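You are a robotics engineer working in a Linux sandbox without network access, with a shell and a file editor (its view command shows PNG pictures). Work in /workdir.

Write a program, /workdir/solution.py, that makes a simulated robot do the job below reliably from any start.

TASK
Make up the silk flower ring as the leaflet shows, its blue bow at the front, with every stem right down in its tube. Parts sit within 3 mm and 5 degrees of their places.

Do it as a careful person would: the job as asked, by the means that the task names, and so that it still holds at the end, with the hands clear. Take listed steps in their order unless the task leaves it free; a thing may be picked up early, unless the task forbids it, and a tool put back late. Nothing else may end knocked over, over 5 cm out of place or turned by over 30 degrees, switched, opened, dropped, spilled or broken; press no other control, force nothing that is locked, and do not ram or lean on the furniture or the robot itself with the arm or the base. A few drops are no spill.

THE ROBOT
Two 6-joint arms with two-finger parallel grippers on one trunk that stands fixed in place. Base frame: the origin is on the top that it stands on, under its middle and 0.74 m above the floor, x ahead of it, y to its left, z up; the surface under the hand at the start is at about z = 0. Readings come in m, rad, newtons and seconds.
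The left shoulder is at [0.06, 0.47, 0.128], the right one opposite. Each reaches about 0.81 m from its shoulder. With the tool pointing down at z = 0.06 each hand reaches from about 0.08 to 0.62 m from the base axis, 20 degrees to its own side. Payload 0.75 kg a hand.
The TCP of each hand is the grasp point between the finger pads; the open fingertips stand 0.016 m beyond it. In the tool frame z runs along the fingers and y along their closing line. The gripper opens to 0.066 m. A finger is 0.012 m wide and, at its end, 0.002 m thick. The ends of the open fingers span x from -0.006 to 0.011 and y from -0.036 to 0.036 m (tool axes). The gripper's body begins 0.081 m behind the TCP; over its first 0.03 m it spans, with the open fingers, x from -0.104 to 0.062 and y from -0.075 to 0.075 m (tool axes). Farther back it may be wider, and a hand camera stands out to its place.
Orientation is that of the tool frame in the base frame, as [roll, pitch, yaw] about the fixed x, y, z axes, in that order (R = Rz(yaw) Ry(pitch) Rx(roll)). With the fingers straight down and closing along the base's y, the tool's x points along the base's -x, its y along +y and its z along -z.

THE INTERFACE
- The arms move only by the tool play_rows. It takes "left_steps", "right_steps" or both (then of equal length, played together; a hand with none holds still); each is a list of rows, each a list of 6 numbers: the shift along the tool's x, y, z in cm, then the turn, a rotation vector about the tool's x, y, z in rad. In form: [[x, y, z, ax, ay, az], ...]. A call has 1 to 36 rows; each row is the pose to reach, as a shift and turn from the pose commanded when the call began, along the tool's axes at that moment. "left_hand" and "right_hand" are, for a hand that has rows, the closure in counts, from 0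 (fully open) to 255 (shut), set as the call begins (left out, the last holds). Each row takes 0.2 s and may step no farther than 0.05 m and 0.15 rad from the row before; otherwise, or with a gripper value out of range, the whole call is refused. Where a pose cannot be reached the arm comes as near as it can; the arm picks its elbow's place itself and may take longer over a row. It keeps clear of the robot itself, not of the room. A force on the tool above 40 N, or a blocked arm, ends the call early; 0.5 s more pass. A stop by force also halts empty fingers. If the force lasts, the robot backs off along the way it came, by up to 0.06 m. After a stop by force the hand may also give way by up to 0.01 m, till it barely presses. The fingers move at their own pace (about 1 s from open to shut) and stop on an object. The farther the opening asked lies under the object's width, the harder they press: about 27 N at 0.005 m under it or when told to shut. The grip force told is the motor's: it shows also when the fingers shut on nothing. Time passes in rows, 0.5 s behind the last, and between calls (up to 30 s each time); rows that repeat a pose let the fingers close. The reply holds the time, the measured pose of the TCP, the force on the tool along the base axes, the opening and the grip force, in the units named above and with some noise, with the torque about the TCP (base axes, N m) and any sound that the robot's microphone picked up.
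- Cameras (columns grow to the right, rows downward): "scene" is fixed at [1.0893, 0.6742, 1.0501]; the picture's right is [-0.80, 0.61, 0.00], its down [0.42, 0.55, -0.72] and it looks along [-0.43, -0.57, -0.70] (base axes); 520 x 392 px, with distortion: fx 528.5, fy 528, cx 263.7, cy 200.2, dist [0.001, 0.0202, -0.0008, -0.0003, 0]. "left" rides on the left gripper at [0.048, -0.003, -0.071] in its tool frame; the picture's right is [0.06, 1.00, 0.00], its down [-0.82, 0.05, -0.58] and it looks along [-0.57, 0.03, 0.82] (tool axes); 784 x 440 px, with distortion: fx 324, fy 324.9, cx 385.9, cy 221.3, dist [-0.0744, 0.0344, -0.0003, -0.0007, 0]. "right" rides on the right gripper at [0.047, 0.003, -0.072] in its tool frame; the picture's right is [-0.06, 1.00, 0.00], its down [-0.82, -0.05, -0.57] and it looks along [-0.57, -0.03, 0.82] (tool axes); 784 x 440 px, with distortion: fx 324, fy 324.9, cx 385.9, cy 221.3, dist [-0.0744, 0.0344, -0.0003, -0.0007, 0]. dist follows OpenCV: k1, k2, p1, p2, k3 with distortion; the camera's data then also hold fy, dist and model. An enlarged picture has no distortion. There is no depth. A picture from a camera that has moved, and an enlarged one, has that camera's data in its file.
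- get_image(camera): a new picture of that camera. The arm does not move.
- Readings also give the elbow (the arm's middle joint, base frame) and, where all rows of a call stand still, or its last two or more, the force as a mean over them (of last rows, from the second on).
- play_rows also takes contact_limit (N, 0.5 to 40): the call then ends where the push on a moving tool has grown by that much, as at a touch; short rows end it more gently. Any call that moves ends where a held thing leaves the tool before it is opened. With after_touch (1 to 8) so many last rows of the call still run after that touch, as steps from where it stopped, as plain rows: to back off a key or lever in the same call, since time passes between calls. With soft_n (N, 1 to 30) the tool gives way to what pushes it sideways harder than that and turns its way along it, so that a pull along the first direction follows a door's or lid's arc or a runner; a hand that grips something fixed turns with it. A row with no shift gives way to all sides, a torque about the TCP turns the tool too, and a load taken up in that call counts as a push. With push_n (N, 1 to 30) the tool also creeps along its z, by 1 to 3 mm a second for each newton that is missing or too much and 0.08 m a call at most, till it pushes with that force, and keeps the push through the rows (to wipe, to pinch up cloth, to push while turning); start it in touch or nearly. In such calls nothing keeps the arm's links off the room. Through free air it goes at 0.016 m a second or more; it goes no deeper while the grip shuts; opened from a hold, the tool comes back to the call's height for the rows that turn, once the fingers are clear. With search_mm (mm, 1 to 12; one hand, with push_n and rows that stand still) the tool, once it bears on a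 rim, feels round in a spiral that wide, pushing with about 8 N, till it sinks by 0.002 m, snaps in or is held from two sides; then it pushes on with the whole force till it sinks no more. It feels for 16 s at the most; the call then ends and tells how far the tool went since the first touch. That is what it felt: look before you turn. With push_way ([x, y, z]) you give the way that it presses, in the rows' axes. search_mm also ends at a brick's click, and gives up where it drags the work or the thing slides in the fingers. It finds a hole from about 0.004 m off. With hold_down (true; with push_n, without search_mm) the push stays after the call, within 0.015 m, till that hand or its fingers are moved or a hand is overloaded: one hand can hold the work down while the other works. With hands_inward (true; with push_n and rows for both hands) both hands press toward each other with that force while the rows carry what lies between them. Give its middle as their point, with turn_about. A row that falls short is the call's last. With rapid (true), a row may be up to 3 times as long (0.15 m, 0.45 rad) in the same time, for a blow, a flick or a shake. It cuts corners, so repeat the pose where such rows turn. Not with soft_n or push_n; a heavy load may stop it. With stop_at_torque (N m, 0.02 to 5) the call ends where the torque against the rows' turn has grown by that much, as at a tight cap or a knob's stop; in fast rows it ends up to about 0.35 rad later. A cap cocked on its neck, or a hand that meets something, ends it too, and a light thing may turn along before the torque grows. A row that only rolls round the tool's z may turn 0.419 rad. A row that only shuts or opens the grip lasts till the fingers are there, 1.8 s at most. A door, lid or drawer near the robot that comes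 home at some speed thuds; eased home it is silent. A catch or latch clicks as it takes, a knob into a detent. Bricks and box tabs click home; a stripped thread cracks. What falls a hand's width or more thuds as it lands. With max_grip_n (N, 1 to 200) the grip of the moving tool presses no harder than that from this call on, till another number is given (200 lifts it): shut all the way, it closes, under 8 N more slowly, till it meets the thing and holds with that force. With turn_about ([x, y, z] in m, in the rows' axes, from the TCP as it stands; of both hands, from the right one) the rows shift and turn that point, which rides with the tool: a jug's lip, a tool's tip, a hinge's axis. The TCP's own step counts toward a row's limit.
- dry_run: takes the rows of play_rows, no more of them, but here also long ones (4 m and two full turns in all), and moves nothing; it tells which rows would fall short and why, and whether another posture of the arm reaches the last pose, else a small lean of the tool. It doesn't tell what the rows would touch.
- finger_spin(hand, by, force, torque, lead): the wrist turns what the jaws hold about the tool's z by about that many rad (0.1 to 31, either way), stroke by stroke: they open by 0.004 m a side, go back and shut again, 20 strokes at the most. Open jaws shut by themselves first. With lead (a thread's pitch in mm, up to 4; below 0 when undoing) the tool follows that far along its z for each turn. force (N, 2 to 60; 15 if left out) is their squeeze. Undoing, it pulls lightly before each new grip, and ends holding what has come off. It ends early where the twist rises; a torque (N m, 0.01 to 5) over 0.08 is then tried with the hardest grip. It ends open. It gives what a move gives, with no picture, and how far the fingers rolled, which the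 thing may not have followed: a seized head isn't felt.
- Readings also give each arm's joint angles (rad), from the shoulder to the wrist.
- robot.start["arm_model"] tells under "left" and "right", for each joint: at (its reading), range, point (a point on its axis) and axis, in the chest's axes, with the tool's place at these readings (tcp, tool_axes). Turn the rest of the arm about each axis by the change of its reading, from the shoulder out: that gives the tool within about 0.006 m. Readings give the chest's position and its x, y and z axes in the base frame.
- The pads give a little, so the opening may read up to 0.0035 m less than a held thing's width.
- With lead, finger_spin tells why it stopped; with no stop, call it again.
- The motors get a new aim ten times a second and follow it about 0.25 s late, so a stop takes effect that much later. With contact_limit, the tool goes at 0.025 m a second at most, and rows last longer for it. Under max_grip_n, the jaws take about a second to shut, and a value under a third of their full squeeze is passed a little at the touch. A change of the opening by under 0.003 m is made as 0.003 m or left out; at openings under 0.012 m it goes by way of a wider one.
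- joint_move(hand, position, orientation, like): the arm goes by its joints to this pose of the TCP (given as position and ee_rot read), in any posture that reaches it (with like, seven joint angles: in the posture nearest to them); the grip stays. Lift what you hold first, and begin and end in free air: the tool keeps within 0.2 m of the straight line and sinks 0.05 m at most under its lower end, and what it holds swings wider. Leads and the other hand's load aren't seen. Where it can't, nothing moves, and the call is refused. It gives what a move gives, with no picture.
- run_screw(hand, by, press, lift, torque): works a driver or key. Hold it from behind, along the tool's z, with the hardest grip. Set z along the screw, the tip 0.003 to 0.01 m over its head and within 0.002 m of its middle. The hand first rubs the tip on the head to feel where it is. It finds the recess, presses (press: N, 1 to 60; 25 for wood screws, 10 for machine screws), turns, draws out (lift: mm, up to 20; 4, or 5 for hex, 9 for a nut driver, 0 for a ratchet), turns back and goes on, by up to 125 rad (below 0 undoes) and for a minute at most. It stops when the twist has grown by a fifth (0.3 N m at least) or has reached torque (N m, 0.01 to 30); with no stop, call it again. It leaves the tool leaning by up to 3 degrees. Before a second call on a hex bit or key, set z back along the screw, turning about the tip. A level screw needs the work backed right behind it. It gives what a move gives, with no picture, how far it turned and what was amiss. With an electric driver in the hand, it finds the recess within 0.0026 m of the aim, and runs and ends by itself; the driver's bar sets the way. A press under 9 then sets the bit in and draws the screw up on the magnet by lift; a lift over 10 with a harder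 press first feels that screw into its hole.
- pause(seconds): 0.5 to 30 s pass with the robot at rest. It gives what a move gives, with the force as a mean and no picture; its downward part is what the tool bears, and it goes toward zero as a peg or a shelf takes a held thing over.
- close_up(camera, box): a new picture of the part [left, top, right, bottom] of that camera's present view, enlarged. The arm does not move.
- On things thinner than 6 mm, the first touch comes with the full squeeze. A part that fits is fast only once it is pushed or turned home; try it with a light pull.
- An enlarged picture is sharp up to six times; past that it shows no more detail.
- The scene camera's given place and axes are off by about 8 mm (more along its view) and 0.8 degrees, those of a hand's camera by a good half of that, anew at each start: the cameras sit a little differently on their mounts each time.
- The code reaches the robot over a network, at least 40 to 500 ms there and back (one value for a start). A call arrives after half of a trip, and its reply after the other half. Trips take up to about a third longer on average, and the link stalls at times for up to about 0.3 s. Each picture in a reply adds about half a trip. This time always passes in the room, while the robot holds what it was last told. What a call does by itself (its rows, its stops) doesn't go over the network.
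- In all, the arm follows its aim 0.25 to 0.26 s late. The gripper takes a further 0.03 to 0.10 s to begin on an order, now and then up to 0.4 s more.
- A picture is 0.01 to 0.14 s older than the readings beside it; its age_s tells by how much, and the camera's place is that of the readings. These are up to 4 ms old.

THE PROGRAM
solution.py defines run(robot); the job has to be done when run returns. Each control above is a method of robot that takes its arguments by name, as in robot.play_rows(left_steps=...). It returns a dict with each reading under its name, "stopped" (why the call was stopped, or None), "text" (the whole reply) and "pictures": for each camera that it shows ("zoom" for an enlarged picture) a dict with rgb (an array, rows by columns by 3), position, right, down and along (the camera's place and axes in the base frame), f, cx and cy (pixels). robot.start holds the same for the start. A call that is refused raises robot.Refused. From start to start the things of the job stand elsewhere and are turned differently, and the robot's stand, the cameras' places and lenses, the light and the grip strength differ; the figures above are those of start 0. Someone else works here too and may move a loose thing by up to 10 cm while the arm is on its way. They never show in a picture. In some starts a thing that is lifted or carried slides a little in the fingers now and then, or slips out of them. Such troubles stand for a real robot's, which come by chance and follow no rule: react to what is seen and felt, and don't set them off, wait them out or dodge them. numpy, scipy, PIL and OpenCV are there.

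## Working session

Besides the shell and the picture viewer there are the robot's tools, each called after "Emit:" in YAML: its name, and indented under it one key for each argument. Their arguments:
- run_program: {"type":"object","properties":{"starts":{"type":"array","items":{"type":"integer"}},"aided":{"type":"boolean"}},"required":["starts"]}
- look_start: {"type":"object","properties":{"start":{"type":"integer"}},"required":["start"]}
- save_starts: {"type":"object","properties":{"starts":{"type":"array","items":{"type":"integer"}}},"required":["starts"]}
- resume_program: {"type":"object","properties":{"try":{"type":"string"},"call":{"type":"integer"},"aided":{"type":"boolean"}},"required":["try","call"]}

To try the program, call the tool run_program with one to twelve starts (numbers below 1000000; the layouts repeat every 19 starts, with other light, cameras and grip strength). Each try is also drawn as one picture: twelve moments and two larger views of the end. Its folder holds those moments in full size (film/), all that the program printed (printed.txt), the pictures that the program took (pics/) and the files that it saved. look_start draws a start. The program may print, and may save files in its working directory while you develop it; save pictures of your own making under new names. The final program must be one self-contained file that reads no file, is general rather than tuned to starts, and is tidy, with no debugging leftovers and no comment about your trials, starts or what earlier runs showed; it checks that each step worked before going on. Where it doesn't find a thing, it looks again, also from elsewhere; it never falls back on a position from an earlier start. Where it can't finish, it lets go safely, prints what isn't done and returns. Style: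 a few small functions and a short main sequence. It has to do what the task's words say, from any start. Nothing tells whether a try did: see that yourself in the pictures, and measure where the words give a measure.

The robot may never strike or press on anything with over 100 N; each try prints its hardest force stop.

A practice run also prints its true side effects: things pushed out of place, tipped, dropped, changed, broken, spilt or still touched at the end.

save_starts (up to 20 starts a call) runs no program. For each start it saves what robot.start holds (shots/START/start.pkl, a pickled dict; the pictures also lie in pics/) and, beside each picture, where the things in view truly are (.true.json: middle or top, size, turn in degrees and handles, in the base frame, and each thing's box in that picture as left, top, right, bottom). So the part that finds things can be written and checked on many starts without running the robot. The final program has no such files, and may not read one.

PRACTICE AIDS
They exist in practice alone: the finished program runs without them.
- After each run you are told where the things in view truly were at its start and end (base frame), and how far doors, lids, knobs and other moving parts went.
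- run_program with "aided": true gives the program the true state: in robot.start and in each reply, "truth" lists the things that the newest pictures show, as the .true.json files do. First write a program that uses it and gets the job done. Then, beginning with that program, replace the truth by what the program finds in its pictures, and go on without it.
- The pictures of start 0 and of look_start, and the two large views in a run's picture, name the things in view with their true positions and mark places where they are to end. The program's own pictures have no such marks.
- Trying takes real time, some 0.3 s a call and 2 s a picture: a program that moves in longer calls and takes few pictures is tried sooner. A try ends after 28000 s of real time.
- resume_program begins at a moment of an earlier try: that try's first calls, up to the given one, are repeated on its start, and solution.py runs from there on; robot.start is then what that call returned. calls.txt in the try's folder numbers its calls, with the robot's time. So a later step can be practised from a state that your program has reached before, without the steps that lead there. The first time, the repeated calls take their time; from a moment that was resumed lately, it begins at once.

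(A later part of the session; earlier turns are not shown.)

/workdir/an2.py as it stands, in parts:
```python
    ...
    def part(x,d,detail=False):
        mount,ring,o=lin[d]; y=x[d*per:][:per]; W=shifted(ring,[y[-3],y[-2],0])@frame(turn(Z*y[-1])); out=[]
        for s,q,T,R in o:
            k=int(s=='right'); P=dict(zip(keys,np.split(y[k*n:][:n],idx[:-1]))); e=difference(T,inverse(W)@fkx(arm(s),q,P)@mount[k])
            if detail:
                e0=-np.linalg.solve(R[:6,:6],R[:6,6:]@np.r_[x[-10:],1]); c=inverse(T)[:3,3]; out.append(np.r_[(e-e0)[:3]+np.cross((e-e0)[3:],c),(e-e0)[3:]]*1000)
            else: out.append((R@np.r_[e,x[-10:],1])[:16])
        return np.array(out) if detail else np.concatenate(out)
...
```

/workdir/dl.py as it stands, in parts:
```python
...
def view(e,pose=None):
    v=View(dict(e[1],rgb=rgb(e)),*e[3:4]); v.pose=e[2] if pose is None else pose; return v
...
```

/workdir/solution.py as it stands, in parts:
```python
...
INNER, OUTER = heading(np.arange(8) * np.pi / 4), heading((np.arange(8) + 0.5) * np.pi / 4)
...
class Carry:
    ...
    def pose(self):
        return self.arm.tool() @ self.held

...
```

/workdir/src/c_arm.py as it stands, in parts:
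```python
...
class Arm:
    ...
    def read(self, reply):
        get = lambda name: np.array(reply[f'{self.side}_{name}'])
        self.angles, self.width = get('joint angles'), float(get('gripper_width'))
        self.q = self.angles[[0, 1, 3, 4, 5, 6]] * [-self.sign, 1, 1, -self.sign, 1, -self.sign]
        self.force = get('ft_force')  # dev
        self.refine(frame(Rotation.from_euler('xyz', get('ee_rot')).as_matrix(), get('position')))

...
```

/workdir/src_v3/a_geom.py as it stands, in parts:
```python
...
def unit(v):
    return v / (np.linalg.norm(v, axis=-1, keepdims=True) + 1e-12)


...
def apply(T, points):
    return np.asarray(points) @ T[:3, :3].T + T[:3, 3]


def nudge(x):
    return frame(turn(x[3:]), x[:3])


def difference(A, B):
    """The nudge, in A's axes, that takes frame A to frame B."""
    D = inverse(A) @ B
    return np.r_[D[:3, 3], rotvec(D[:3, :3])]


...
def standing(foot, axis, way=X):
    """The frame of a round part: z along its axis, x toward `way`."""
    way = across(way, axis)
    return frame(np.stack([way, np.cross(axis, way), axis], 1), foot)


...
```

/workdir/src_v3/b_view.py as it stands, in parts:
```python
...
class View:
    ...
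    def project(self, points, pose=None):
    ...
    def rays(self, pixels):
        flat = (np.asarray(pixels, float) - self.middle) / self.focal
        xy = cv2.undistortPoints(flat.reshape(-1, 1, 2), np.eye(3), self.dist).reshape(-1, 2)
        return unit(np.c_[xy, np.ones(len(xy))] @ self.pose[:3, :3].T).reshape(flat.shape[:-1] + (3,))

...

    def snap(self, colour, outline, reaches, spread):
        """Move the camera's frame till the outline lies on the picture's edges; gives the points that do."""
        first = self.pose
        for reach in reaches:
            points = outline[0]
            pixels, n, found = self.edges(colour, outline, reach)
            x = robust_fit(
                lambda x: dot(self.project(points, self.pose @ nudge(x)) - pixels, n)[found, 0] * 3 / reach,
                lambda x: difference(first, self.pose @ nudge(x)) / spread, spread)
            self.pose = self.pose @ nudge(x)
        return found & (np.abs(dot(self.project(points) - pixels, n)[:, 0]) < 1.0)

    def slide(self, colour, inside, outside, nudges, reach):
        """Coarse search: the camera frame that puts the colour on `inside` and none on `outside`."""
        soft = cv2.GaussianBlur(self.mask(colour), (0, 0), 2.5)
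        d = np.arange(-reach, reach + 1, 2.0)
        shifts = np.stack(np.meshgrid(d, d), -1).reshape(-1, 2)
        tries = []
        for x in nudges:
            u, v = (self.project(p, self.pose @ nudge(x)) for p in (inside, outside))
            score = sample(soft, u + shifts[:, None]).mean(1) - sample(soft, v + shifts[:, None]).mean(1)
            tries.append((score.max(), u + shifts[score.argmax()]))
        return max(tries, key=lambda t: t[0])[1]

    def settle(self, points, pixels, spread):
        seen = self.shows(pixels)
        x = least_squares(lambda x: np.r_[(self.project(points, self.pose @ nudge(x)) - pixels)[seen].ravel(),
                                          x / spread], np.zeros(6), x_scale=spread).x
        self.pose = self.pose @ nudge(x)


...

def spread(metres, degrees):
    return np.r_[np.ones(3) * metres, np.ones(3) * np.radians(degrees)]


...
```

```bash
cd /workdir; cat src/g_cell.py src/h_job.py src/dev.py
```

```text
# ---------------------------------------------------------------- the work place

# Eyes and targets from the ring's middle, for the left hand; the right hand's are mirrored.
RING_VIEWS = np.array([((-0.13, 0.17, 0.28), (0, 0, 0)), ((-0.02, 0.19, 0.22), (0, 0, 0.03)),
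                       ((-0.15, 0.11, 0.22), (0, 0, 0.03)), ((-0.14, 0.19, 0.2), (0, 0, 0.11)),
                       ((-0.14, 0.27, 0.28), (0, 0, 0.07))])
RACK_VIEWS = np.array([((0, 0.44, 0.33), (0, 0.16, 0)), ((-0.13, 0.42, 0.33), (0.03, 0.16, 0)),
                       ((-0.17, 0.29, 0.35), (0.08, 0.29, 0)), ((-0.05, 0.46, 0.35), (-0.11, 0.11, 0))])
SURVEY_VIEWS = np.r_[[((-0.14, 0.22, 0.3), (0, 0, 0))], RACK_VIEWS]
ELSEWHERE = np.array([((0, 0, 0), (0, 0, 0)), ((0.05, 0.05, -0.01), (0.06, 0.1, 0)), ((-0.03, -0.03, -0.02), (-0.05, -0.06, 0))])
ROUND_RING = np.r_[INNER * 0.15, MOUTHS * 1.1]
CLEAR = 0.14


def raised(T, height):
    return shifted(T, UP * max(height - T[2, 3], 0))


def rest(arm):
    return arm.aimed(np.array([0.27, arm.sign * 0.40, 0.39]), np.array([0.5, arm.sign * 0.33, 0.05]))


def travel(arm, frames, opening=JAWS):
    """Move an empty hand over the parts; to or from the air above the leaflet, by way of its high rest."""
    above = int(min(arm.tool()[0, 3], frames[0][0, 3]) < 0.27)
    arm.go([raised(arm.tool(), 0.18)] + [rest(arm)] * above + frames, opening=opening)


class Cell:
    """What is known of the ring and the parts, and the looking that keeps it up to date."""

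    def __init__(self, robot):
        self.robot, self.arms = robot, [Arm(robot, 'left'), Arm(robot, 'right')]
        self.scene = View(robot.start['pictures']['scene'])
        self.ring, self.leaflet, self.parts = frame(p=X * 0.47), None, []

    def other(self, arm):
        return self.arms[arm is self.arms[0]]

    def missing(self, places):
        return [i for i in places if not any(p.place == i and p.kind is PLACES[i].kind for p in self.parts)]

    def park(self):
        for arm in self.arms:
            travel(arm, [rest(arm)])

    def tour(self, arm, stations):
        for eye, target in self.ring[:3, 3] + stations * [1, arm.sign, 1]:
            travel(arm, [arm.aimed(eye, target)])
            yield arm.look()

    def overlook(self, points=None):
        """A picture from the scene camera, enlarged round these points if any are given."""
        view = picture(self.robot, 'scene', self.scene, points)
        view.pose = self.scene.pose
        keep('look', id=view.id, pose=view.pose, side='scene')  # dev
        return view

    def rack_pictures(self):
        return [self.overlook(self.ring[:3, 3] + list(product((-0.14, 0.14), (0.16 * s, 0.42 * s), (0, 0.1))))
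                for s in (1, -1)]

    def sight_ring(self, view):
        """Seek the ring in a view; gives its frame and a close scene picture registered on it, or no frame."""
        ring = find_ring(view)
        if ring is not None:
            view = self.overlook(apply(ring, ROUND_RING))
            ring = find_ring(view, ring)
        return ring if ring is not None and register(view, ring, True) > 100 else None, view

    def locate_ring(self):
        """Find the ring and its bow. From here on the scene camera, as registered on it, defines all places."""
        for view in chain([self.overlook()], *(self.tour(arm, SURVEY_VIEWS) for arm in self.arms)):
            ring, close = self.sight_ring(view)
            if ring is not None:
                register(view, ring, True)
                ring = face_bow([close, view], ring)
            if ring is not None:
                self.ring, self.scene.pose, self.scene.white = ring, close.pose, deck_white(close, ring)
                return
        raise Trouble('the ring base with its bow is not to be seen')

    def track_ring(self):
        """Follow the ring, and what is in it, if it has been shifted; gives a close picture of it."""
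        view, ring, middle = self.overlook(apply(self.ring, ROUND_RING)), self.ring, UP * 0.035
        if register(view, ring) < 100:
            ring, view = self.sight_ring(self.overlook())
        if ring is not None:
            seen = inverse(self.ring) @ self.scene.pose @ inverse(view.pose) @ ring
            eye, at = apply(inverse(self.ring), self.scene.eye), apply(seen, middle)
            shift = at - middle + (at - eye) * (at - middle)[2] / (eye - at)[2]
            yaw = (np.arctan2(seen[1, 0], seen[0, 0]) + np.pi / 8) % (np.pi / 4) - np.pi / 8
            note('   track', shift * 1000, yaw * 1000)  # dev
            if np.linalg.norm(shift) + abs(yaw) * 0.1 > 0.003:
                note('MOVED', shift * 1000, yaw * 1000)  # dev
                moved = self.ring @ frame(turn(UP * yaw), shift) @ inverse(self.ring)
                self.ring = moved @ self.ring
                for part in self.parts:
                    part.pose = part.pose if part.place is None else moved @ part.pose
        view.pose = self.scene.pose
        return view

    def set_up(self):
        for arm in self.arms:
            arm.anchor()
        self.park()
        self.locate_ring()
        self.leaflet = find_leaflet(self.overlook())
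        keep('leaflet', pose=self.leaflet)  # dev
        views = self.rack_pictures() + self.calibrate(self.arms[0]) + self.calibrate(self.arms[1])
        keep('setup', ring=self.ring, ids=[v.id for v in views], poses=[v.pose for v in views])  # dev
        self.parts = complete([], upright, views, self.ring)
        note('parts', len(self.parts))  # dev
        if len(self.parts) < len(PLACES):
            self.survey()

    def calibrate(self, arm):
        given, mounts, sightings, views = arm.mount, [], [], []
        for view in self.tour(arm, np.r_[RING_VIEWS, RACK_VIEWS]):
            mount = measure_mount(arm, view) if len(mounts) < 4 else None
            if mount is not None:
                mounts.append(difference(given, frame(given[:3, :3], mount[:3, 3])))
            mount = given @ nudge(np.median(mounts or [np.zeros(6)], 0))
            view.pose = arm.tool() @ (arm.mount if sightings else mount)
            if len(views) < 7 and register(view, self.ring, True) > 120:
                sightings.append((arm.q, view))
                arm.lens.white = deck_white(sightings[0][1], self.ring)
                fit_arm(arm, mount, self.ring, sightings)
            views.append(view)
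        note('calibrated', arm.side, len(mounts), len(sightings))  # dev
        if len(sightings) < 3:
            raise Trouble(f'the {arm.side} hand cannot be calibrated on the ring')
        return views

    def survey(self):
        """See anew what is in place and where the rest is; while a part is missing, look from elsewhere too."""
        self.park()
        views = [self.track_ring(), *self.rack_pictures()]
        known = {p.place: p.kind for p in self.parts if p.place is not None}
        places = [Part(known.get(i, place.kind), self.ring @ place.seat, i) for i, place in enumerate(PLACES)]
        for shift in ELSEWHERE:
            views += chain(*(self.tour(arm, SURVEY_VIEWS + shift) for arm in self.arms))
            keep('survey', ring=self.ring, ids=[v.id for v in views], poses=[v.pose for v in views], known=set(known))  # dev
            note('   shown', np.array([int(showing(views, p) * 100) for p in places]))  # dev
            placed = [p for p in places if seated(views, p, p.place in known) or p.kind is CUP and len(known) > 1]
            self.parts = complete(placed, upright, views, self.ring)
            if shift.any():
                complete(self.parts, fallen, views, self.ring)
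            note('parts', len(self.parts))  # dev
            if len(self.parts) >= len(PLACES):
                break

    def sightings(self, arm, part):
        """Views of the ring and a part: the working hand's and the idle hand's, then also the scene camera's."""
        ends = apply(part.pose, np.array(list(product((-0.03, 0.03), (-0.03, 0.03), (-0.01, part.kind.length)))))
        points, views = np.r_[apply(self.ring, np.r_[MOUTHS * [1.1, 1.1, 1], PLAIN]), ends], []
        for look in (lambda _: arm.look(), self.other(arm).look, self.overlook):
            view = look(points)
            before, agree = view.pose, register(view, self.ring)
            note('      reg', agree, (apply(before @ inverse(view.pose), part.pose[:3, 3]) - part.pose[:3, 3]) * 1000, difference(before, view.pose)[3:] * 1000)  # dev
            if agree < 60:
                view.pose = before
            views.append(view)
            if len(views) > 1:
                yield views


def watch_stations(cell, grasp):
    """Where the idle hand sees a place past the other parts and square to the working hand, the best first."""
    arm, put, others = cell.other(grasp.arm), cell.ring @ grasp.put, [p for p in cell.parts if p is not grasp.part]
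    foot, axis, obstacles = put[:3, 3], put[:3, 2], Obstacles(cell, grasp.part)
    shank = foot + np.linspace(0.03, 0.07, 9)[:, None] * axis
    blocks = np.reshape([np.r_[apply(p.pose, UP * s), r] for p in others for s, r in
                         ((p.kind.hold, p.kind.radius + 0.003), (0.055, 0.01), (0.04, 0.01))], (-1, 4))
    nearest = max(foot, grasp.take[:3, 3], key=lambda p: p[1] * arm.sign) * [1, 1, 0]
    target, stations = (foot + cell.ring[:3, 3]) / 2 + UP * 0.08, []
    for a, far, z in product(np.radians(np.arange(43, 146, 8.5)), (0.32, 0.39), (0.21, 0.29, 0.39)):
        eye = nearest + heading(a * arm.sign) * far + UP * z
        T = arm.aimed(eye, target)
        q, reach = arm.posture(T)
        if 0.22 < reach < 0.57 and easy(q) and obstacles.gap(apply(T, hand_points(JAWS)), arm.links(q)) > 0.022:
            rays, to = unit(shank - eye)[:, None], blocks[:, :3] - eye
            hidden = (np.linalg.norm(np.cross(rays, to), axis=2) < blocks[:, 3]) & ((shank[4] - eye - to) @ rays[4, 0] > 0)
            square = min(0.85, *(abs(across(eye - p, axis) @ put[:3, 1]) for p in (shank[0], foot + UP * CLEAR)))
            worth = square * (1 - hidden.any(1).mean()) * np.linalg.norm(np.cross(rays[4, 0], axis))
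            stations.append((worth - 0.3 * np.linalg.norm(eye - foot), T))
    note('   worth', max([s[0] for s in stations], default=-1.0))  # dev
    return [T for _, T in sorted(stations, key=lambda s: -s[0])]


# ---------------------------------------------------------------- the job

class Carry:
    """One part's way from where it stands into a place. `held` is its frame in the tool frame."""

    def __init__(self, cell, grasp):
        self.cell, self.grasp, self.arm, self.part = cell, grasp, grasp.arm, grasp.part
        self.kind, self.depth = grasp.part.kind, PLACES[grasp.index].depth
        self.held, self.stations = held_pose(self.kind, grasp.lean), watch_stations(cell, grasp)[::3]
        self.out, self.gripped = UP if self.part.lies else grasp.take[:3, 2], None

    @property
    def pose(self):
        return self.arm.tool() @ self.held

    def goal(self, height=0.0):
        return self.cell.ring @ self.grasp.put @ frame(p=Z * height)

    def holds(self):
        return abs(self.arm.width - 2 * self.kind.radius + 0.003) < 0.008

    def watch(self):
        """Send the idle hand to the best viewpoint not yet tried."""
        if self.stations:
            travel(self.cell.other(self.arm), [self.stations.pop(0)])

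    def bring(self, poses, step=0.04, **options):
        if self.holds():
            self.arm.go([T @ inverse(self.held) for T in poses], self.held[:3, 3], self.held[:3, 2], step, **options)
        if not self.holds():
            raise Trouble(f'the {self.kind.name} is not between the fingers')

    def approach(self):
        """Open the hand over the part and look at it; gives the tool frame that grips it."""
        arm, kind, take = self.arm, self.kind, self.grasp.take
        T = take @ inverse(self.held)
        before = T @ frame(p=-Z * 0.06)
        travel(arm, [raised(before, 0.18), before], 2 * kind.radius + 0.02)
        view = arm.look()
        keep('approach', id=view.id, kind=kind.name, pose=self.part.pose, vpose=view.pose)  # dev
        off = spot(view, self.part, 0.016)
        pose, agree = gauge([view], kind, take, (0.012, 0.005))
        note('   shank', agree, (apply(pose, Z * kind.hold) - apply(take, Z * kind.hold)) * 1000, None if off is None else off * 1000)  # dev
        if agree[0] >= 8 and (off is None or kind not in PICKS):
            off = apply(pose, Z * kind.hold) - apply(take, Z * kind.hold)
        if off is None:
            raise Trouble(f'the {kind.name} is not where it was seen')
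        ray = unit(self.part.mark - view.eye)
        return shifted(T, (off - ray * (off @ (ray * [1, 1, 3])) / (ray @ (ray * [1, 1, 3]))) * 0.9)

    def take(self, T):
        self.arm.go([T], step=0.015, within=0.0015)
        self.arm.grip(0.0, 7, max_grip_n=10)
        note('   width', self.arm.width * 1000, difference(self.arm.tool(), T) * 1000)  # dev
        self.gripped = self.arm.tool()
        self.held = shifted(self.held, difference(self.gripped, T)[:3] * [1, 0, 1])
        self.bring([shifted(self.pose, self.out * 0.035)], 0.012)

    def measure(self, reaches, limit, sine):
        """Correct the held part's pose by at most `limit`; tells whether the cameras pin it down."""
        for views in self.cell.sightings(self.arm, Part(self.kind, self.pose)):
            keep('gauge', ids=[v.id for v in views], poses=[v.pose for v in views], kind=self.kind.name, pose=self.pose, tag=limit, tool=self.arm.tool())  # dev
            pose, agree = gauge(views, self.kind, self.pose, reaches)
            note('   gauge', limit, agree, difference(self.pose, pose) * 1000, self.arm.width * 1000, self.arm.force)  # dev
            if pinned(views, agree, pose, sine) and np.linalg.norm(difference(self.pose, pose)[:3]) < limit:
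                self.held = inverse(self.arm.tool()) @ pose
                return True
        return False

    def enter(self, attempt):
        """One try at setting the part's foot into its place, measuring it high above, just over it and inside."""
        sine, lenient = 0.42 - 0.08 * attempt, attempt >= 3
        self.cell.track_ring()
        self.bring([raised(self.pose, CLEAR), raised(self.goal(self.depth + 0.014), CLEAR)])
        if not self.measure((0.03, 0.006), 0.06, sine * 0.7):
            return False
        self.bring([self.goal(self.depth + 0.04), self.goal(self.depth + 0.014)], 0.02)
        if not (self.measure((0.006, 0.004), 0.005, sine) or lenient):
            return False
        self.bring([self.goal(self.depth + 0.005)], 0.005, within=0.0008)
        note('   near', difference(self.goal(self.depth), self.pose) * 1000)  # dev
        self.bring([self.goal(max(self.depth - 0.012, 0))], 0.005, learn=False)
        held, seen = self.held, self.measure((0.006, 0.004), 0.005, sine * 0.7)
        off, self.held = difference(self.goal(), self.pose), held
        note('   in', off * 1000, seen)  # dev
        if (seen or lenient) and np.hypot(*off[:2]) < 0.003 and off[2] < self.depth - 0.003:
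            return True
        self.bring([self.goal(self.depth + 0.02)], 0.01)
        return False

    def put(self):
        for attempt in range(5):
            if self.enter(attempt):
                self.bring([self.goal(-0.003)], 0.005, learn=False)
                note('   full', difference(self.goal(), self.pose) * 1000, self.arm.force)  # dev
                self.part.pose, self.part.place = self.goal(), self.grasp.index
                return
            note('RETRY')  # dev
            self.watch()
        raise Trouble(f'the {self.kind.name} does not go in')

    def put_back(self):
        home = self.gripped @ self.held
        self.bring([self.pose @ frame(p=Z * 0.03), raised(self.pose, CLEAR), raised(home, CLEAR)])
        self.bring([shifted(home, self.out * 0.04), shifted(home, self.out * 0.028)], 0.02, within=0.0008)
        self.bring([home], 0.005, learn=False)

    def run(self):
        self.watch()
        T = self.approach()
        try:
            self.take(T)
            self.put()
        except Trouble:
            if self.gripped is not None and self.holds():
                self.put_back()
            raise
        finally:
            self.arm.grip(max(self.arm.width, 2 * self.kind.radius - 0.002) + 0.012)
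            self.arm.go([self.arm.tool() @ frame(p=-Z * 0.055)], step=0.015)
        for views in self.cell.sightings(self.arm, self.part):
            note('   showing', [int(showing([v], self.part) * 100) for v in views])  # dev
            if showing(views, self.part) > 0.4:
                truth_note(self.cell, self.grasp.index)  # dev
                return
        raise Trouble(f'the {self.kind.name} is not seen in its place')


def first_leg(cell, sources, index):
    """The next carry toward a place: straight there, or to a free tube from which there is an easier grasp."""
    best, kind = choose_grasp(cell, sources, index), PLACES[index].kind
    cost, free = best.cost, set(range(16)) - {p.place for p in cell.parts} - {index}
    for via in sorted(free) if cost > 15 and kind in PICKS else []:
        second = choose_grasp(cell, [Part(kind, cell.ring @ PLACES[via].seat)], index)
        detour = second.cost + (12 if PLACES[via].kind is kind else 16)
        first = choose_grasp(cell, sources if detour < cost else [], via)
        if first.cost + detour < cost:
            best, cost = first, first.cost + detour
    return best


def plan(cell, places):
    """Choose the next carry toward the first of these places that can be served; a fallen part comes first."""
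    for index in places:
        earlier = set(ORDER[:ORDER.index(index)]) - set(cell.missing(ORDER))
        sources = [p for p in cell.parts if p.kind is PLACES[index].kind and p.place not in earlier]
        for group in ([p for p in sources if p.lies], sources):
            if group and all(p.place != index for p in cell.parts):
                grasp = first_leg(cell, group, index)
                if grasp.part:
                    note('JOB', index, grasp.index, grasp.part.kind.name, grasp.arm.side, grasp.lean, grasp.cost, grasp.part.pose[:3, 3] * 1000)  # dev
                    return grasp
    raise Trouble(f'no {PLACES[places[0]].kind.name} can be taken to its place')


def fill(cell, places):
    """Get the right parts into these places, looking everything over after each failure."""
    failures = 0
    for _ in range(3 * len(places) + 6):
        if not cell.missing(places):
            return
        try:
            Carry(cell, plan(cell, cell.missing(places))).run()
        except Trouble as trouble:
            note('TROUBLE', trouble)  # dev
            print('Looking again:', trouble)
            cell.survey()
            failures += 1
            if failures > 5:
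                break
    if cell.missing(places):
        raise Trouble('a step of the leaflet cannot be finished')


def run(robot):
    cell = Cell(robot)
    try:
        cell.set_up()
        for step in STEPS:
            fill(cell, step)
        cell.survey()
        fill(cell, ORDER)
    except (Trouble, robot.Refused) as trouble:
        note('GIVE UP', trouble)  # dev
        print('Giving up:', trouble)
    with suppress(Trouble, robot.Refused):
        cell.park()
    cell.overlook(apply(cell.ring, np.r_[INNER * 0.15, MOUTHS * [1.3, 1.3, 2.4]]))  # dev
    left = [f'{PLACES[i].kind.name} (place {i})' for i in cell.missing(ORDER)]
    print('Not in place: ' + ', '.join(left) if left else 'The flower ring is made up.')

# ---- development hooks
import pickle, time, zlib
LOG = []
class Spy:
    def __init__(s, robot):
        s._r = robot; s.start = robot.start; s.Refused = robot.Refused; s.n = 0; s.truth = robot.start.get('truth')
    def __getattr__(s, name):
        f = getattr(s._r, name)
        def g(**kw):
            r = f(**kw); s.n += 1
            if r.get('truth'): s.truth = r['truth']
            if r.get('stopped'): note('STOP', name, r['stopped'])
            LOG.append(('call', s.n, name, kw, {k: v for k, v in r.items() if k != 'pictures'}))
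            return r
        return g
_vi = View.__init__
def _init(self, data, *a):
    _vi(self, data, *a)
    self.id = len(LOG)
    LOG.append(('view', dict(data, rgb=cv2.imencode('.png', data['rgb'])[1]), self.pose.copy(), self.white))
View.__init__ = _init
NOTES = []
def note(*a):
    s = ' '.join(np.array2string(np.asarray(x), precision=2, suppress_small=True, max_line_width=300) if isinstance(x, (np.ndarray, float)) else str(x) for x in a)
    NOTES.append(s); open('notes.txt', 'a').write(f'[{len(LOG)}] ' + s + '\n')
def keep(_t, **kw): LOG.append((_t, kw))
def dump(): pickle.dump(LOG, open('log.pkl', 'wb'))
def truth_note(cell, index):
    T = cell.robot.truth
    if not T: return
    b = [t for t in T if 'base' in t['name']]
    if not b: return
    b = b[0]; yaw = np.radians(b['yaw'] - 90); R = frame(turn(UP * yaw), np.r_[b['centre'][:2], 0] - heading(yaw) * 0.0025)
    P = PLACES[index]; want = apply(P.seat, UP * P.kind.length / 2)
    t = min(T, key=lambda t: np.linalg.norm(apply(inverse(R), t['centre']) - want) + ('base' in t['name']))
    note('   TRUTH', t['name'], (apply(inverse(R), t['centre']) - want) * 1000, t['tilt'], t['foot_top_z'], b['centre'], b['yaw'])
_run = run
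def run(robot):
    try:
        _run(Spy(robot))
    finally:
        dump()
```

```bash
cd /workdir; cat > mkfinal.sh <<'EOF'
cat src/[a-z]_*.py | grep -v '# dev$' > final.py
EOF
sh mkfinal.sh; wc -l final.py; awk 'length>120{print FILENAME": "FNR": "length": "$0}' final.py
cat > unused.py <<'EOF'
import ast,sys,re,builtins
s=open('final.py').read(); t=ast.parse(s)
defs=set(); uses={}
for n in ast.walk(t):
    if isinstance(n,(ast.FunctionDef,ast.ClassDef)): defs.add(n.name)
    elif isinstance(n,ast.Name):
        if isinstance(n.ctx,ast.Store): defs.add(n.id)
        else: uses[n.id]=uses.get(n.id,0)+1
    elif isinstance(n,ast.Attribute):
        if isinstance(n.ctx,ast.Store): defs.add(n.attr)
        else: uses[n.attr]=uses.get(n.attr,0)+1
    elif isinstance(n,ast.alias): defs.add(n.asname or n.name)
    elif isinstance(n,ast.arg): defs.add(n.arg)
print('unused', sorted(d for d in defs if d not in uses))
names={n.id for n in ast.walk(t) if isinstance(n,ast.Name) and isinstance(n.ctx,ast.Load)}
print('undefined', sorted(n for n in names if n not in defs and not hasattr(builtins,n)))
for f in ast.walk(t):
    if isinstance(f,ast.FunctionDef):
        st={n.id for n in ast.walk(f) if isinstance(n,ast.Name) and isinstance(n.ctx,ast.Store)}|{a.arg for a in f.args.args}
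        ld={n.id for n in ast.walk(f) if isinstance(n,ast.Name) and isinstance(n.ctx,ast.Load)}
        u=st-ld-{'_','self'}
        if u: print(f.name,'unused locals',u)
EOF
python3 unused.py; ls shots | head -30; ls shots/3/pics
```

```text
1205 final.py
final.py: 637: 125:         disc = np.r_[INNER * 0.7, OUTER * 0.35] @ standing(part.mark, unit(view.eye - part.mark), view.pose[:3, 0])[:3, :3].T
final.py: 862: 129: ELSEWHERE = np.array([((0, 0, 0), (0, 0, 0)), ((0.05, 0.05, -0.01), (0.06, 0.1, 0)), ((-0.03, -0.03, -0.02), (-0.05, -0.06, 0))])
final.py: 1024: 123:             hidden = (np.linalg.norm(np.cross(rays, to), axis=2) < blocks[:, 3]) & ((shank[4] - eye - to) @ rays[4, 0] > 0)
unused ['_', '__init__']
undefined ['trouble']
0
1
10
11
12
13
14
15
16
17
18
2
3
4
5
6
7
8
9
000_left.json
000_left.png
000_left.true.json
000_right.json
000_right.png
000_right.true.json
000_scene.json
000_scene.png
000_scene.true.json
```

```bash
cd /workdir; grep -n "STOP\|TROUBLE\|RETRY\|MOVED" runs/01[57]_start*/notes.txt | cut -c1-200; ls runs/017_start11002; cat runs/017_start11002/printed.txt; ls runs/017_start11002/film
```

```text
runs/015_start1008/notes.txt:110:[336] RETRY
runs/015_start1008/notes.txt:369:[958] RETRY
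runs/015_start5004/notes.txt:405:[999] RETRY
runs/015_start7013/notes.txt:235:[604] RETRY
runs/015_start7013/notes.txt:248:[637] RETRY
runs/017_start10003/notes.txt:13:[103] TROUBLE the candle cup is not where it was seen
runs/017_start11002/notes.txt:14:[104] STOP play_rows stopped in row 5 (right hand): the held thing left the tool; the commanded pose is now the measured one
runs/017_start11002/notes.txt:15:[108] TROUBLE stopped in row 5 (right hand): the held thing left the tool; the commanded pose is now the measured one
runs/017_start11002/notes.txt:245:[685] RETRY
calls.txt
film
film.png
log.pkl
notes.txt
pics
printed.txt
solution.py
Looking again: stopped in row 5 (right hand): the held thing left the tool; the commanded pose is now the measured one
The flower ring is made up.
00_0s.png
01_33s.png
02_85s.png
03_124s.png
04_186s.png
05_265s.png
06_412s.png
07_573s.png
08_710s.png
09_830s.png
10_1024s.png
11_1157s.png
```

```bash
cd /workdir; cp -r src src_v4; cat sub.py; python3 - <<'EOF'
import re
def sub(f,a,b):
    s=open(f).read(); assert s.count(a)==1,(f,a,s.count(a)); open(f,'w').write(s.replace(a,b))
sub('src/e_parts.py','''        disc = np.r_[INNER * 0.7, OUTER * 0.35] @ standing(part.mark, unit(view.eye - part.mark), view.pose[:3, 0])[:3, :3].T
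        pixels = view.project(part.mark + disc * part.kind.mark_radius)
''','''        facing = standing(part.mark, unit(view.eye - part.mark), view.pose[:3, 0])
        pixels = view.project(apply(facing, np.r_[INNER * 0.7, OUTER * 0.35] * part.kind.mark_radius))
''')
sub('src/g_cell.py','''ELSEWHERE = np.array([((0, 0, 0), (0, 0, 0)), ((0.05, 0.05, -0.01), (0.06, 0.1, 0)), ((-0.03, -0.03, -0.02), (-0.05, -0.06, 0))])
''','''ELSEWHERE = np.array([((0, 0, 0), (0, 0, 0)), ((0.05, 0.05, -0.01), (0.06, 0.1, 0)),
                      ((-0.03, -0.03, -0.02), (-0.05, -0.06, 0))])
''')
sub('src/g_cell.py','''            hidden = (np.linalg.norm(np.cross(rays, to), axis=2) < blocks[:, 3]) & ((shank[4] - eye - to) @ rays[4, 0] > 0)
''','''            in_front = (shank[4] - eye - to) @ rays[4, 0] > 0
            hidden = (np.linalg.norm(np.cross(rays, to), axis=2) < blocks[:, 3]) & in_front
''')
sub('src/b_view.py','def snap(self, colour, outline, reaches, spread):','def snap(self, colour, outline, reaches, slack):')
sub('src/b_view.py','''lambda x: difference(first, self.pose @ nudge(x)) / spread, spread)''','''lambda x: difference(first, self.pose @ nudge(x)) / slack, slack)''')
sub('src/b_view.py','def settle(self, points, pixels, spread):\n','def settle(self, points, pixels, slack):\n        """Move the camera\'s frame so that it shows these points at these pixels."""\n')
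sub('src/b_view.py','x / spread], np.zeros(6), x_scale=spread).x','x / slack], np.zeros(6), x_scale=slack).x')
sub('src/b_view.py','''"""Coarse search: the camera frame that puts the colour on `inside` and none on `outside`."""''','''"""Coarse search: the pixels for the `inside` points that put the colour on them and none on `around`."""''')
sub('src/b_view.py','def slide(self, colour, inside, outside, nudges, reach):','def slide(self, colour, inside, around, nudges, reach):')
sub('src/b_view.py','for p in (inside, outside))','for p in (inside, around))')
sub('src/b_view.py','def spread(metres, degrees):\n','def spread(metres, degrees):\n    """How far a frame is expected to be off, for each part of a nudge."""\n')
s=open('src/a_geom.py').read()
open('src/a_geom.py','w').write('''"""Make up the silk flower ring: candle cup, inner picks, outer picks, candle.

The ring base is found by its brass tubes and its bow, and serves as the target on which all three cameras and both
arms are calibrated. One hand carries a part while the cameras, the idle hand's too, measure where its stem really is.
Lengths are in metres; frames are 4 x 4 matrices in the base frame unless said otherwise.
"""
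'''+s)
EOF
sh mkfinal.sh; awk 'length>120{print FILENAME": "FNR": "length": "$0}' final.py; python3 unused.py; python3 -c "import final; print('ok')"; cp final.py solution.py; grep -n "note(\|keep(\|dev\b" solution.py
```

```text
def sub(f,old,new,n=1):
    f='/workdir/src/'+f; s=open(f).read(); assert s.count(old)>=1,(f,old); assert n==0 or s.count(old)==n,(f,old,s.count(old)); open(f,'w').write(s.replace(old,new))
def between(f,a,b,new):
    f='/workdir/src/'+f; s=open(f).read(); i=s.index(a); j=s.index(b,i) if b else len(s); open(f,'w').write(s[:i]+new+s[j:])
unused ['_', '__init__']
undefined ['trouble']
ok
```

Emit:
run_program:
  starts: [11007,11008,11009,11010,11011,11012]
  aided: false

```text
start 11007: the program ran to its end; ended at 937 s after 564 calls; force stops 0; side effects: none; picture: runs/018_start11007/film.png
truly, at the start (base frame, m): flower ring base middle [0.449, -0.068, 0.027], turned 93.0 degrees; silk daisy pick middle [0.462, -0.343, 0.05], turned 90.0 degrees; silk rose pick middle [0.538, 0.159, 0.054], turned 84.0 degrees; silk anemone pick middle [0.46, 0.321, 0.052], turned 84.0 degrees; silk rose pick middle [0.459, -0.42, 0.054], turned 90.0 degrees; silk daisy pick middle [0.372, -0.265, 0.05], turned 90.0 degrees; silk rose pick middle [0.454, 0.247, 0.054], turned 84.0 degrees; silk anemone pick middle [0.55, -0.339, 0.052], turned 90.0 degrees; silk rose pick middle [0.372, -0.343, 0.054], turned 90.0 degrees; eucalyptus sprig middle [0.445, 0.166, 0.054], turned 84.0 degrees; berry sprig middle [0.553, -0.418, 0.055], turned 90.0 degrees; eucalyptus sprig middle [0.369, -0.42, 0.054], turned 90.0 degrees; berry sprig middle [0.554, 0.314, 0.055], turned 84.0 degrees; eucalyptus sprig middle [0.371, 0.331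, 0.054], turned 84.0 degrees; berry sprig middle [0.462, -0.265, 0.055], turned 90.0 degrees; eucalyptus sprig middle [0.542, 0.235, 0.054], turned 84.0 degrees
truly, at the end (base frame, m): flower ring base middle [0.449, -0.068, 0.027], turned 93.0 degrees; silk daisy pick middle [0.374, -0.073, 0.061], turned 168.0 degrees; silk rose pick middle [0.495, -0.014, 0.065], turned 99.0 degrees; silk anemone pick middle [0.442, 0.004, 0.063], turned 99.0 degrees; silk rose pick middle [0.502, -0.116, 0.065], turned 119.0 degrees; silk daisy pick middle [0.521, -0.065, 0.061], turned 82.0 degrees; silk rose pick middle [0.394, -0.019, 0.065], turned 73.0 degrees; silk anemone pick middle [0.451, -0.14, 0.063], turned 100.0 degrees; silk rose pick middle [0.398, -0.121, 0.065], turned 96.0 degrees; eucalyptus sprig middle [0.406, -0.181, 0.064], turned -23.0 degrees; berry sprig middle [0.337, -0.12, 0.065], turned 153.0 degrees; eucalyptus sprig middle [0.56, -0.109, 0.064], turned 80.0 degrees; berry sprig middle [0.556, -0.017, 0.065], turned 107.0 degrees; eucalyptus sprig middle [0.333, -0.028, 0.064], turned 18.0 degrees; berry sprig middle [0.498, -0.178, 0.065], turned 79.0 degrees; eucalyptus sprig middle [0.487, 0.045, 0.064], turned 82.0 degrees
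Looking again: stopped in row 6 (left hand): the held thing left the tool; the commanded pose is now the measured one
The flower ring is made up.

start 11008: the program ran to its end; ended at 1091 s after 650 calls; force stops 0; side effects: none; picture: runs/018_start11008/film.png
truly, at the start (base frame, m): flower ring base middle [0.49, -0.035, 0.027], turned 94.0 degrees; silk daisy pick middle [0.46, -0.359, 0.05], turned 89.0 degrees; silk rose pick middle [0.538, 0.18, 0.054], turned 95.0 degrees; silk anemone pick middle [0.431, 0.325, 0.052], turned 95.0 degrees; silk rose pick middle [0.455, -0.436, 0.054], turned 89.0 degrees; silk daisy pick middle [0.372, -0.279, 0.05], turned 89.0 degrees; silk rose pick middle [0.438, 0.251, 0.054], turned 95.0 degrees; silk anemone pick middle [0.548, -0.357, 0.052], turned 89.0 degrees; silk rose pick middle [0.37, -0.357, 0.054], turned 89.0 degrees; eucalyptus sprig middle [0.444, 0.17, 0.054], turned 95.0 degrees; berry sprig middle [0.549, -0.436, 0.055], turned 89.0 degrees; eucalyptus sprig middle [0.365, -0.434, 0.054], turned 89.0 degrees; berry sprig middle [0.525, 0.335, 0.055], turned 95.0 degrees; eucalyptus sprig middle [0.341, 0.318, 0.054], turned 95.0 degrees; berry sprig middle [0.462, -0.281, 0.055], turned 89.0 degrees; eucalyptus sprig middle [0.527, 0.255, 0.054], turned 95.0 degrees
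truly, at the end (base frame, m): flower ring base middle [0.49, -0.035, 0.027], turned 94.0 degrees; silk daisy pick middle [0.561, -0.031, 0.061], turned 130.0 degrees; silk rose pick middle [0.535, 0.02, 0.065], turned 98.0 degrees; silk anemone pick middle [0.483, 0.038, 0.063], turned 118.0 degrees; silk rose pick middle [0.544, -0.082, 0.065], turned 122.0 degrees; silk daisy pick middle [0.414, -0.041, 0.061], turned 154.0 degrees; silk rose pick middle [0.433, 0.012, 0.065], turned 76.0 degrees; silk anemone pick middle [0.494, -0.108, 0.063], turned 85.0 degrees; silk rose pick middle [0.44, -0.09, 0.065], turned 130.0 degrees; eucalyptus sprig middle [0.526, 0.079, 0.064], turned 108.0 degrees; berry sprig middle [0.542, -0.143, 0.065], turned 104.0 degrees; eucalyptus sprig middle [0.602, -0.073, 0.064], turned -179.0 degrees; berry sprig middle [0.596, 0.019, 0.065], turned 142.0 degrees; eucalyptus sprig middle [0.374, 0.003, 0.064], turned 57.0 degrees; berry sprig middle [0.38, -0.089, 0.065], turned 113.0 degrees; eucalyptus sprig middle [0.45, -0.149, 0.064], turned -8.0 degrees
Looking again: the candle is not where it was seen
Looking again: the candle is not where it was seen
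Looking again: the candle is not where it was seen
Looking again: the candle is not where it was seen
Looking again: the candle is not where it was seen
Looking again: the candle is not where it was seen
Giving up: a step of the leaflet cannot be finished
Not in place: candle (place 17)

start 11009: the program ran to its end; ended at 861 s after 520 calls; force stops 0; side effects: none; picture: runs/018_start11009/film.png
truly, at the start (base frame, m): flower ring base middle [0.457, -0.033, 0.027], turned 86.0 degrees; silk daisy pick middle [0.476, -0.356, 0.05], turned 92.0 degrees; silk rose pick middle [0.546, 0.168, 0.054], turned 86.0 degrees; silk anemone pick middle [0.463, 0.328, 0.052], turned 86.0 degrees; silk rose pick middle [0.476, -0.433, 0.054], turned 92.0 degrees; silk daisy pick middle [0.383, -0.282, 0.05], turned 92.0 degrees; silk rose pick middle [0.459, 0.254, 0.054], turned 86.0 degrees; silk anemone pick middle [0.564, -0.349, 0.052], turned 92.0 degrees; silk rose pick middle [0.386, -0.36, 0.054], turned 92.0 degrees; eucalyptus sprig middle [0.452, 0.172, 0.054], turned 86.0 degrees; berry sprig middle [0.57, -0.428, 0.055], turned 92.0 degrees; eucalyptus sprig middle [0.386, -0.437, 0.054], turned 92.0 degrees; berry sprig middle [0.556, 0.324, 0.055], turned 86.0 degrees; eucalyptus sprig middle [0.373, 0.334, 0.054], turned 86.0 degrees; berry sprig middle [0.473, -0.279, 0.055], turned 92.0 degrees; eucalyptus sprig middle [0.547, 0.245, 0.054], turned 86.0 degrees
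truly, at the end (base frame, m): flower ring base middle [0.457, -0.033, 0.027], turned 86.0 degrees; silk daisy pick middle [0.529, -0.037, 0.061], turned 134.0 degrees; silk rose pick middle [0.407, 0.021, 0.065], turned 80.0 degrees; silk anemone pick middle [0.461, 0.04, 0.063], turned 104.0 degrees; silk rose pick middle [0.504, -0.087, 0.065], turned 129.0 degrees; silk daisy pick middle [0.382, -0.027, 0.061], turned 146.0 degrees; silk rose pick middle [0.509, 0.015, 0.065], turned 85.0 degrees; silk anemone pick middle [0.451, -0.107, 0.063], turned 77.0 degrees; silk rose pick middle [0.4, -0.08, 0.065], turned 136.0 degrees; eucalyptus sprig middle [0.347, 0.02, 0.064], turned 26.0 degrees; berry sprig middle [0.494, -0.148, 0.065], turned 117.0 degrees; eucalyptus sprig middle [0.563, -0.086, 0.064], turned 111.0 degrees; berry sprig middle [0.569, 0.006, 0.065], turned 125.0 degrees; eucalyptus sprig middle [0.402, -0.141, 0.064], turned -6.0 degrees; berry sprig middle [0.34, -0.072, 0.065], turned 162.0 degrees; eucalyptus sprig middle [0.508, 0.074, 0.064], turned 82.0 degrees
The flower ring is made up.

start 11010: the program ran to its end; ended at 986 s after 528 calls; force stops 0; side effects: none; picture: runs/018_start11010/film.png
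truly, at the start (base frame, m): flower ring base middle [0.5, -0.05, 0.027], turned 82.0 degrees; silk daisy pick middle [0.47, -0.356, 0.05], turned 96.0 degrees; silk rose pick middle [0.554, 0.17, 0.054], turned 89.0 degrees; silk anemone pick middle [0.462, 0.325, 0.052], turned 89.0 degrees; silk rose pick middle [0.475, -0.432, 0.054], turned 96.0 degrees; silk daisy pick middle [0.372, -0.287, 0.05], turned 96.0 degrees; silk rose pick middle [0.462, 0.25, 0.054], turned 89.0 degrees; silk anemone pick middle [0.557, -0.342, 0.052], turned 96.0 degrees; silk rose pick middle [0.381, -0.365, 0.054], turned 96.0 degrees; eucalyptus sprig middle [0.46, 0.169, 0.054], turned 89.0 degrees; berry sprig middle [0.569, -0.421, 0.055], turned 96.0 degrees; eucalyptus sprig middle [0.386, -0.442, 0.054], turned 96.0 degrees; berry sprig middle [0.556, 0.326, 0.055], turned 89.0 degrees; eucalyptus sprig middle [0.372, 0.326, 0.054], turned 89.0 degrees; berry sprig middle [0.462, -0.278, 0.055], turned 96.0 degrees; eucalyptus sprig middle [0.551, 0.246, 0.054], turned 89.0 degrees
truly, at the end (base frame, m): flower ring base middle [0.5, -0.05, 0.027], turned 82.0 degrees; silk daisy pick middle [0.569, -0.06, 0.061], turned 134.0 degrees; silk rose pick middle [0.454, 0.008, 0.065], turned 86.0 degrees; silk anemone pick middle [0.507, 0.024, 0.063], turned 108.0 degrees; silk rose pick middle [0.542, -0.107, 0.065], turned 121.0 degrees; silk daisy pick middle [0.425, -0.038, 0.061], turned 145.0 degrees; silk rose pick middle [0.556, -0.007, 0.065], turned 103.0 degrees; silk anemone pick middle [0.488, -0.122, 0.063], turned 76.0 degrees; silk rose pick middle [0.439, -0.092, 0.065], turned 137.0 degrees; eucalyptus sprig middle [0.436, -0.153, 0.064], turned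 -11.0 degrees; berry sprig middle [0.527, -0.167, 0.065], turned 114.0 degrees; eucalyptus sprig middle [0.6, -0.111, 0.064], turned 136.0 degrees; berry sprig middle [0.614, -0.02, 0.065], turned 123.0 degrees; eucalyptus sprig middle [0.394, 0.012, 0.064], turned 45.0 degrees; berry sprig middle [0.38, -0.08, 0.065], turned 136.0 degrees; eucalyptus sprig middle [0.558, 0.054, 0.064], turned 90.0 degrees
The flower ring is made up.

start 11011: the program ran to its end; ended at 884 s after 513 calls; force stops 0; side effects: none; picture: runs/018_start11011/film.png
truly, at the start (base frame, m): flower ring base middle [0.457, -0.05, 0.027], turned 102.0 degrees; silk daisy pick middle [0.469, -0.361, 0.05], turned 92.0 degrees; silk rose pick middle [0.553, 0.167, 0.054], turned 92.0 degrees; silk anemone pick middle [0.454, 0.318, 0.052], turned 92.0 degrees; silk rose pick middle [0.469, -0.438, 0.054], turned 92.0 degrees; silk daisy pick middle [0.377, -0.286, 0.05], turned 92.0 degrees; silk rose pick middle [0.458, 0.243, 0.054], turned 92.0 degrees; silk anemone pick middle [0.558, -0.354, 0.052], turned 92.0 degrees; silk rose pick middle [0.38, -0.364, 0.054], turned 92.0 degrees; eucalyptus sprig middle [0.459, 0.162, 0.054], turned 92.0 degrees; berry sprig middle [0.563, -0.433, 0.055], turned 92.0 degrees; eucalyptus sprig middle [0.379, -0.441, 0.054], turned 92.0 degrees; berry sprig middle [0.548, 0.323, 0.055], turned 92.0 degrees; eucalyptus sprig middle [0.364, 0.315, 0.054], turned 92.0 degrees; berry sprig middle [0.467, -0.283, 0.055], turned 92.0 degrees; eucalyptus sprig middle [0.546, 0.243, 0.054], turned 92.0 degrees
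truly, at the end (base frame, m): flower ring base middle [0.457, -0.05, 0.027], turned 102.0 degrees; silk daisy pick middle [0.527, -0.036, 0.061], turned 138.0 degrees; silk rose pick middle [0.495, 0.01, 0.065], turned 92.0 degrees; silk anemone pick middle [0.44, 0.02, 0.063], turned 124.0 degrees; silk rose pick middle [0.515, -0.091, 0.065], turned 146.0 degrees; silk daisy pick middle [0.382, -0.064, 0.061], turned 160.0 degrees; silk rose pick middle [0.394, -0.012, 0.065], turned 67.0 degrees; silk anemone pick middle [0.47, -0.122, 0.063], turned 87.0 degrees; silk rose pick middle [0.416, -0.112, 0.065], turned 137.0 degrees; eucalyptus sprig middle [0.476, 0.067, 0.064], turned 103.0 degrees; berry sprig middle [0.354, -0.119, 0.065], turned 155.0 degrees; eucalyptus sprig middle [0.572, -0.073, 0.064], turned 157.0 degrees; berry sprig middle [0.554, 0.017, 0.065], turned 108.0 degrees; eucalyptus sprig middle [0.336, -0.028, 0.064], turned 33.0 degrees; berry sprig middle [0.522, -0.151, 0.065], turned 88.0 degrees; eucalyptus sprig middle [0.432, -0.169, 0.064], turned -42.0 degrees
The flower ring is made up.

start 11012: the program ran to its end; ended at 860 s after 516 calls; force stops 0; side effects: none; picture: runs/018_start11012/film.png
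truly, at the start (base frame, m): flower ring base middle [0.447, -0.062, 0.027], turned 88.0 degrees; silk daisy pick middle [0.459, -0.352, 0.05], turned 90.0 degrees; silk rose pick middle [0.538, 0.183, 0.054], turned 93.0 degrees; silk anemone pick middle [0.435, 0.331, 0.052], turned 93.0 degrees; silk rose pick middle [0.456, -0.429, 0.054], turned 90.0 degrees; silk daisy pick middle [0.369, -0.274, 0.05], turned 90.0 degrees; silk rose pick middle [0.441, 0.256, 0.054], turned 93.0 degrees; silk anemone pick middle [0.547, -0.348, 0.052], turned 90.0 degrees; silk rose pick middle [0.369, -0.352, 0.054], turned 90.0 degrees; eucalyptus sprig middle [0.444, 0.175, 0.054], turned 93.0 degrees; berry sprig middle [0.55, -0.427, 0.055], turned 90.0 degrees; eucalyptus sprig middle [0.366, -0.429, 0.054], turned 90.0 degrees; berry sprig middle [0.529, 0.338, 0.055], turned 93.0 degrees; eucalyptus sprig middle [0.345, 0.326, 0.054], turned 93.0 degrees; berry sprig middle [0.459, -0.274, 0.055], turned 90.0 degrees; eucalyptus sprig middle [0.53, 0.258, 0.054], turned 93.0 degrees
truly, at the end (base frame, m): flower ring base middle [0.447, -0.062, 0.027], turned 88.0 degrees; silk daisy pick middle [0.518, -0.066, 0.061], turned 132.0 degrees; silk rose pick middle [0.498, -0.013, 0.065], turned 91.0 degrees; silk anemone pick middle [0.449, 0.011, 0.063], turned 110.0 degrees; silk rose pick middle [0.494, -0.116, 0.065], turned 124.0 degrees; silk daisy pick middle [0.372, -0.058, 0.061], turned 143.0 degrees; silk rose pick middle [0.396, -0.009, 0.065], turned 83.0 degrees; silk anemone pick middle [0.443, -0.135, 0.063], turned 73.0 degrees; silk rose pick middle [0.392, -0.11, 0.065], turned 133.0 degrees; eucalyptus sprig middle [0.394, -0.171, 0.064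], turned 35.0 degrees; berry sprig middle [0.331, -0.104, 0.065], turned 164.0 degrees; eucalyptus sprig middle [0.554, -0.113, 0.064], turned 103.0 degrees; berry sprig middle [0.558, -0.021, 0.065], turned 122.0 degrees; eucalyptus sprig middle [0.336, -0.012, 0.064], turned 49.0 degrees; berry sprig middle [0.486, -0.176, 0.065], turned 83.0 degrees; eucalyptus sprig middle [0.495, 0.047, 0.064], turned 87.0 degrees
The flower ring is made up.
```

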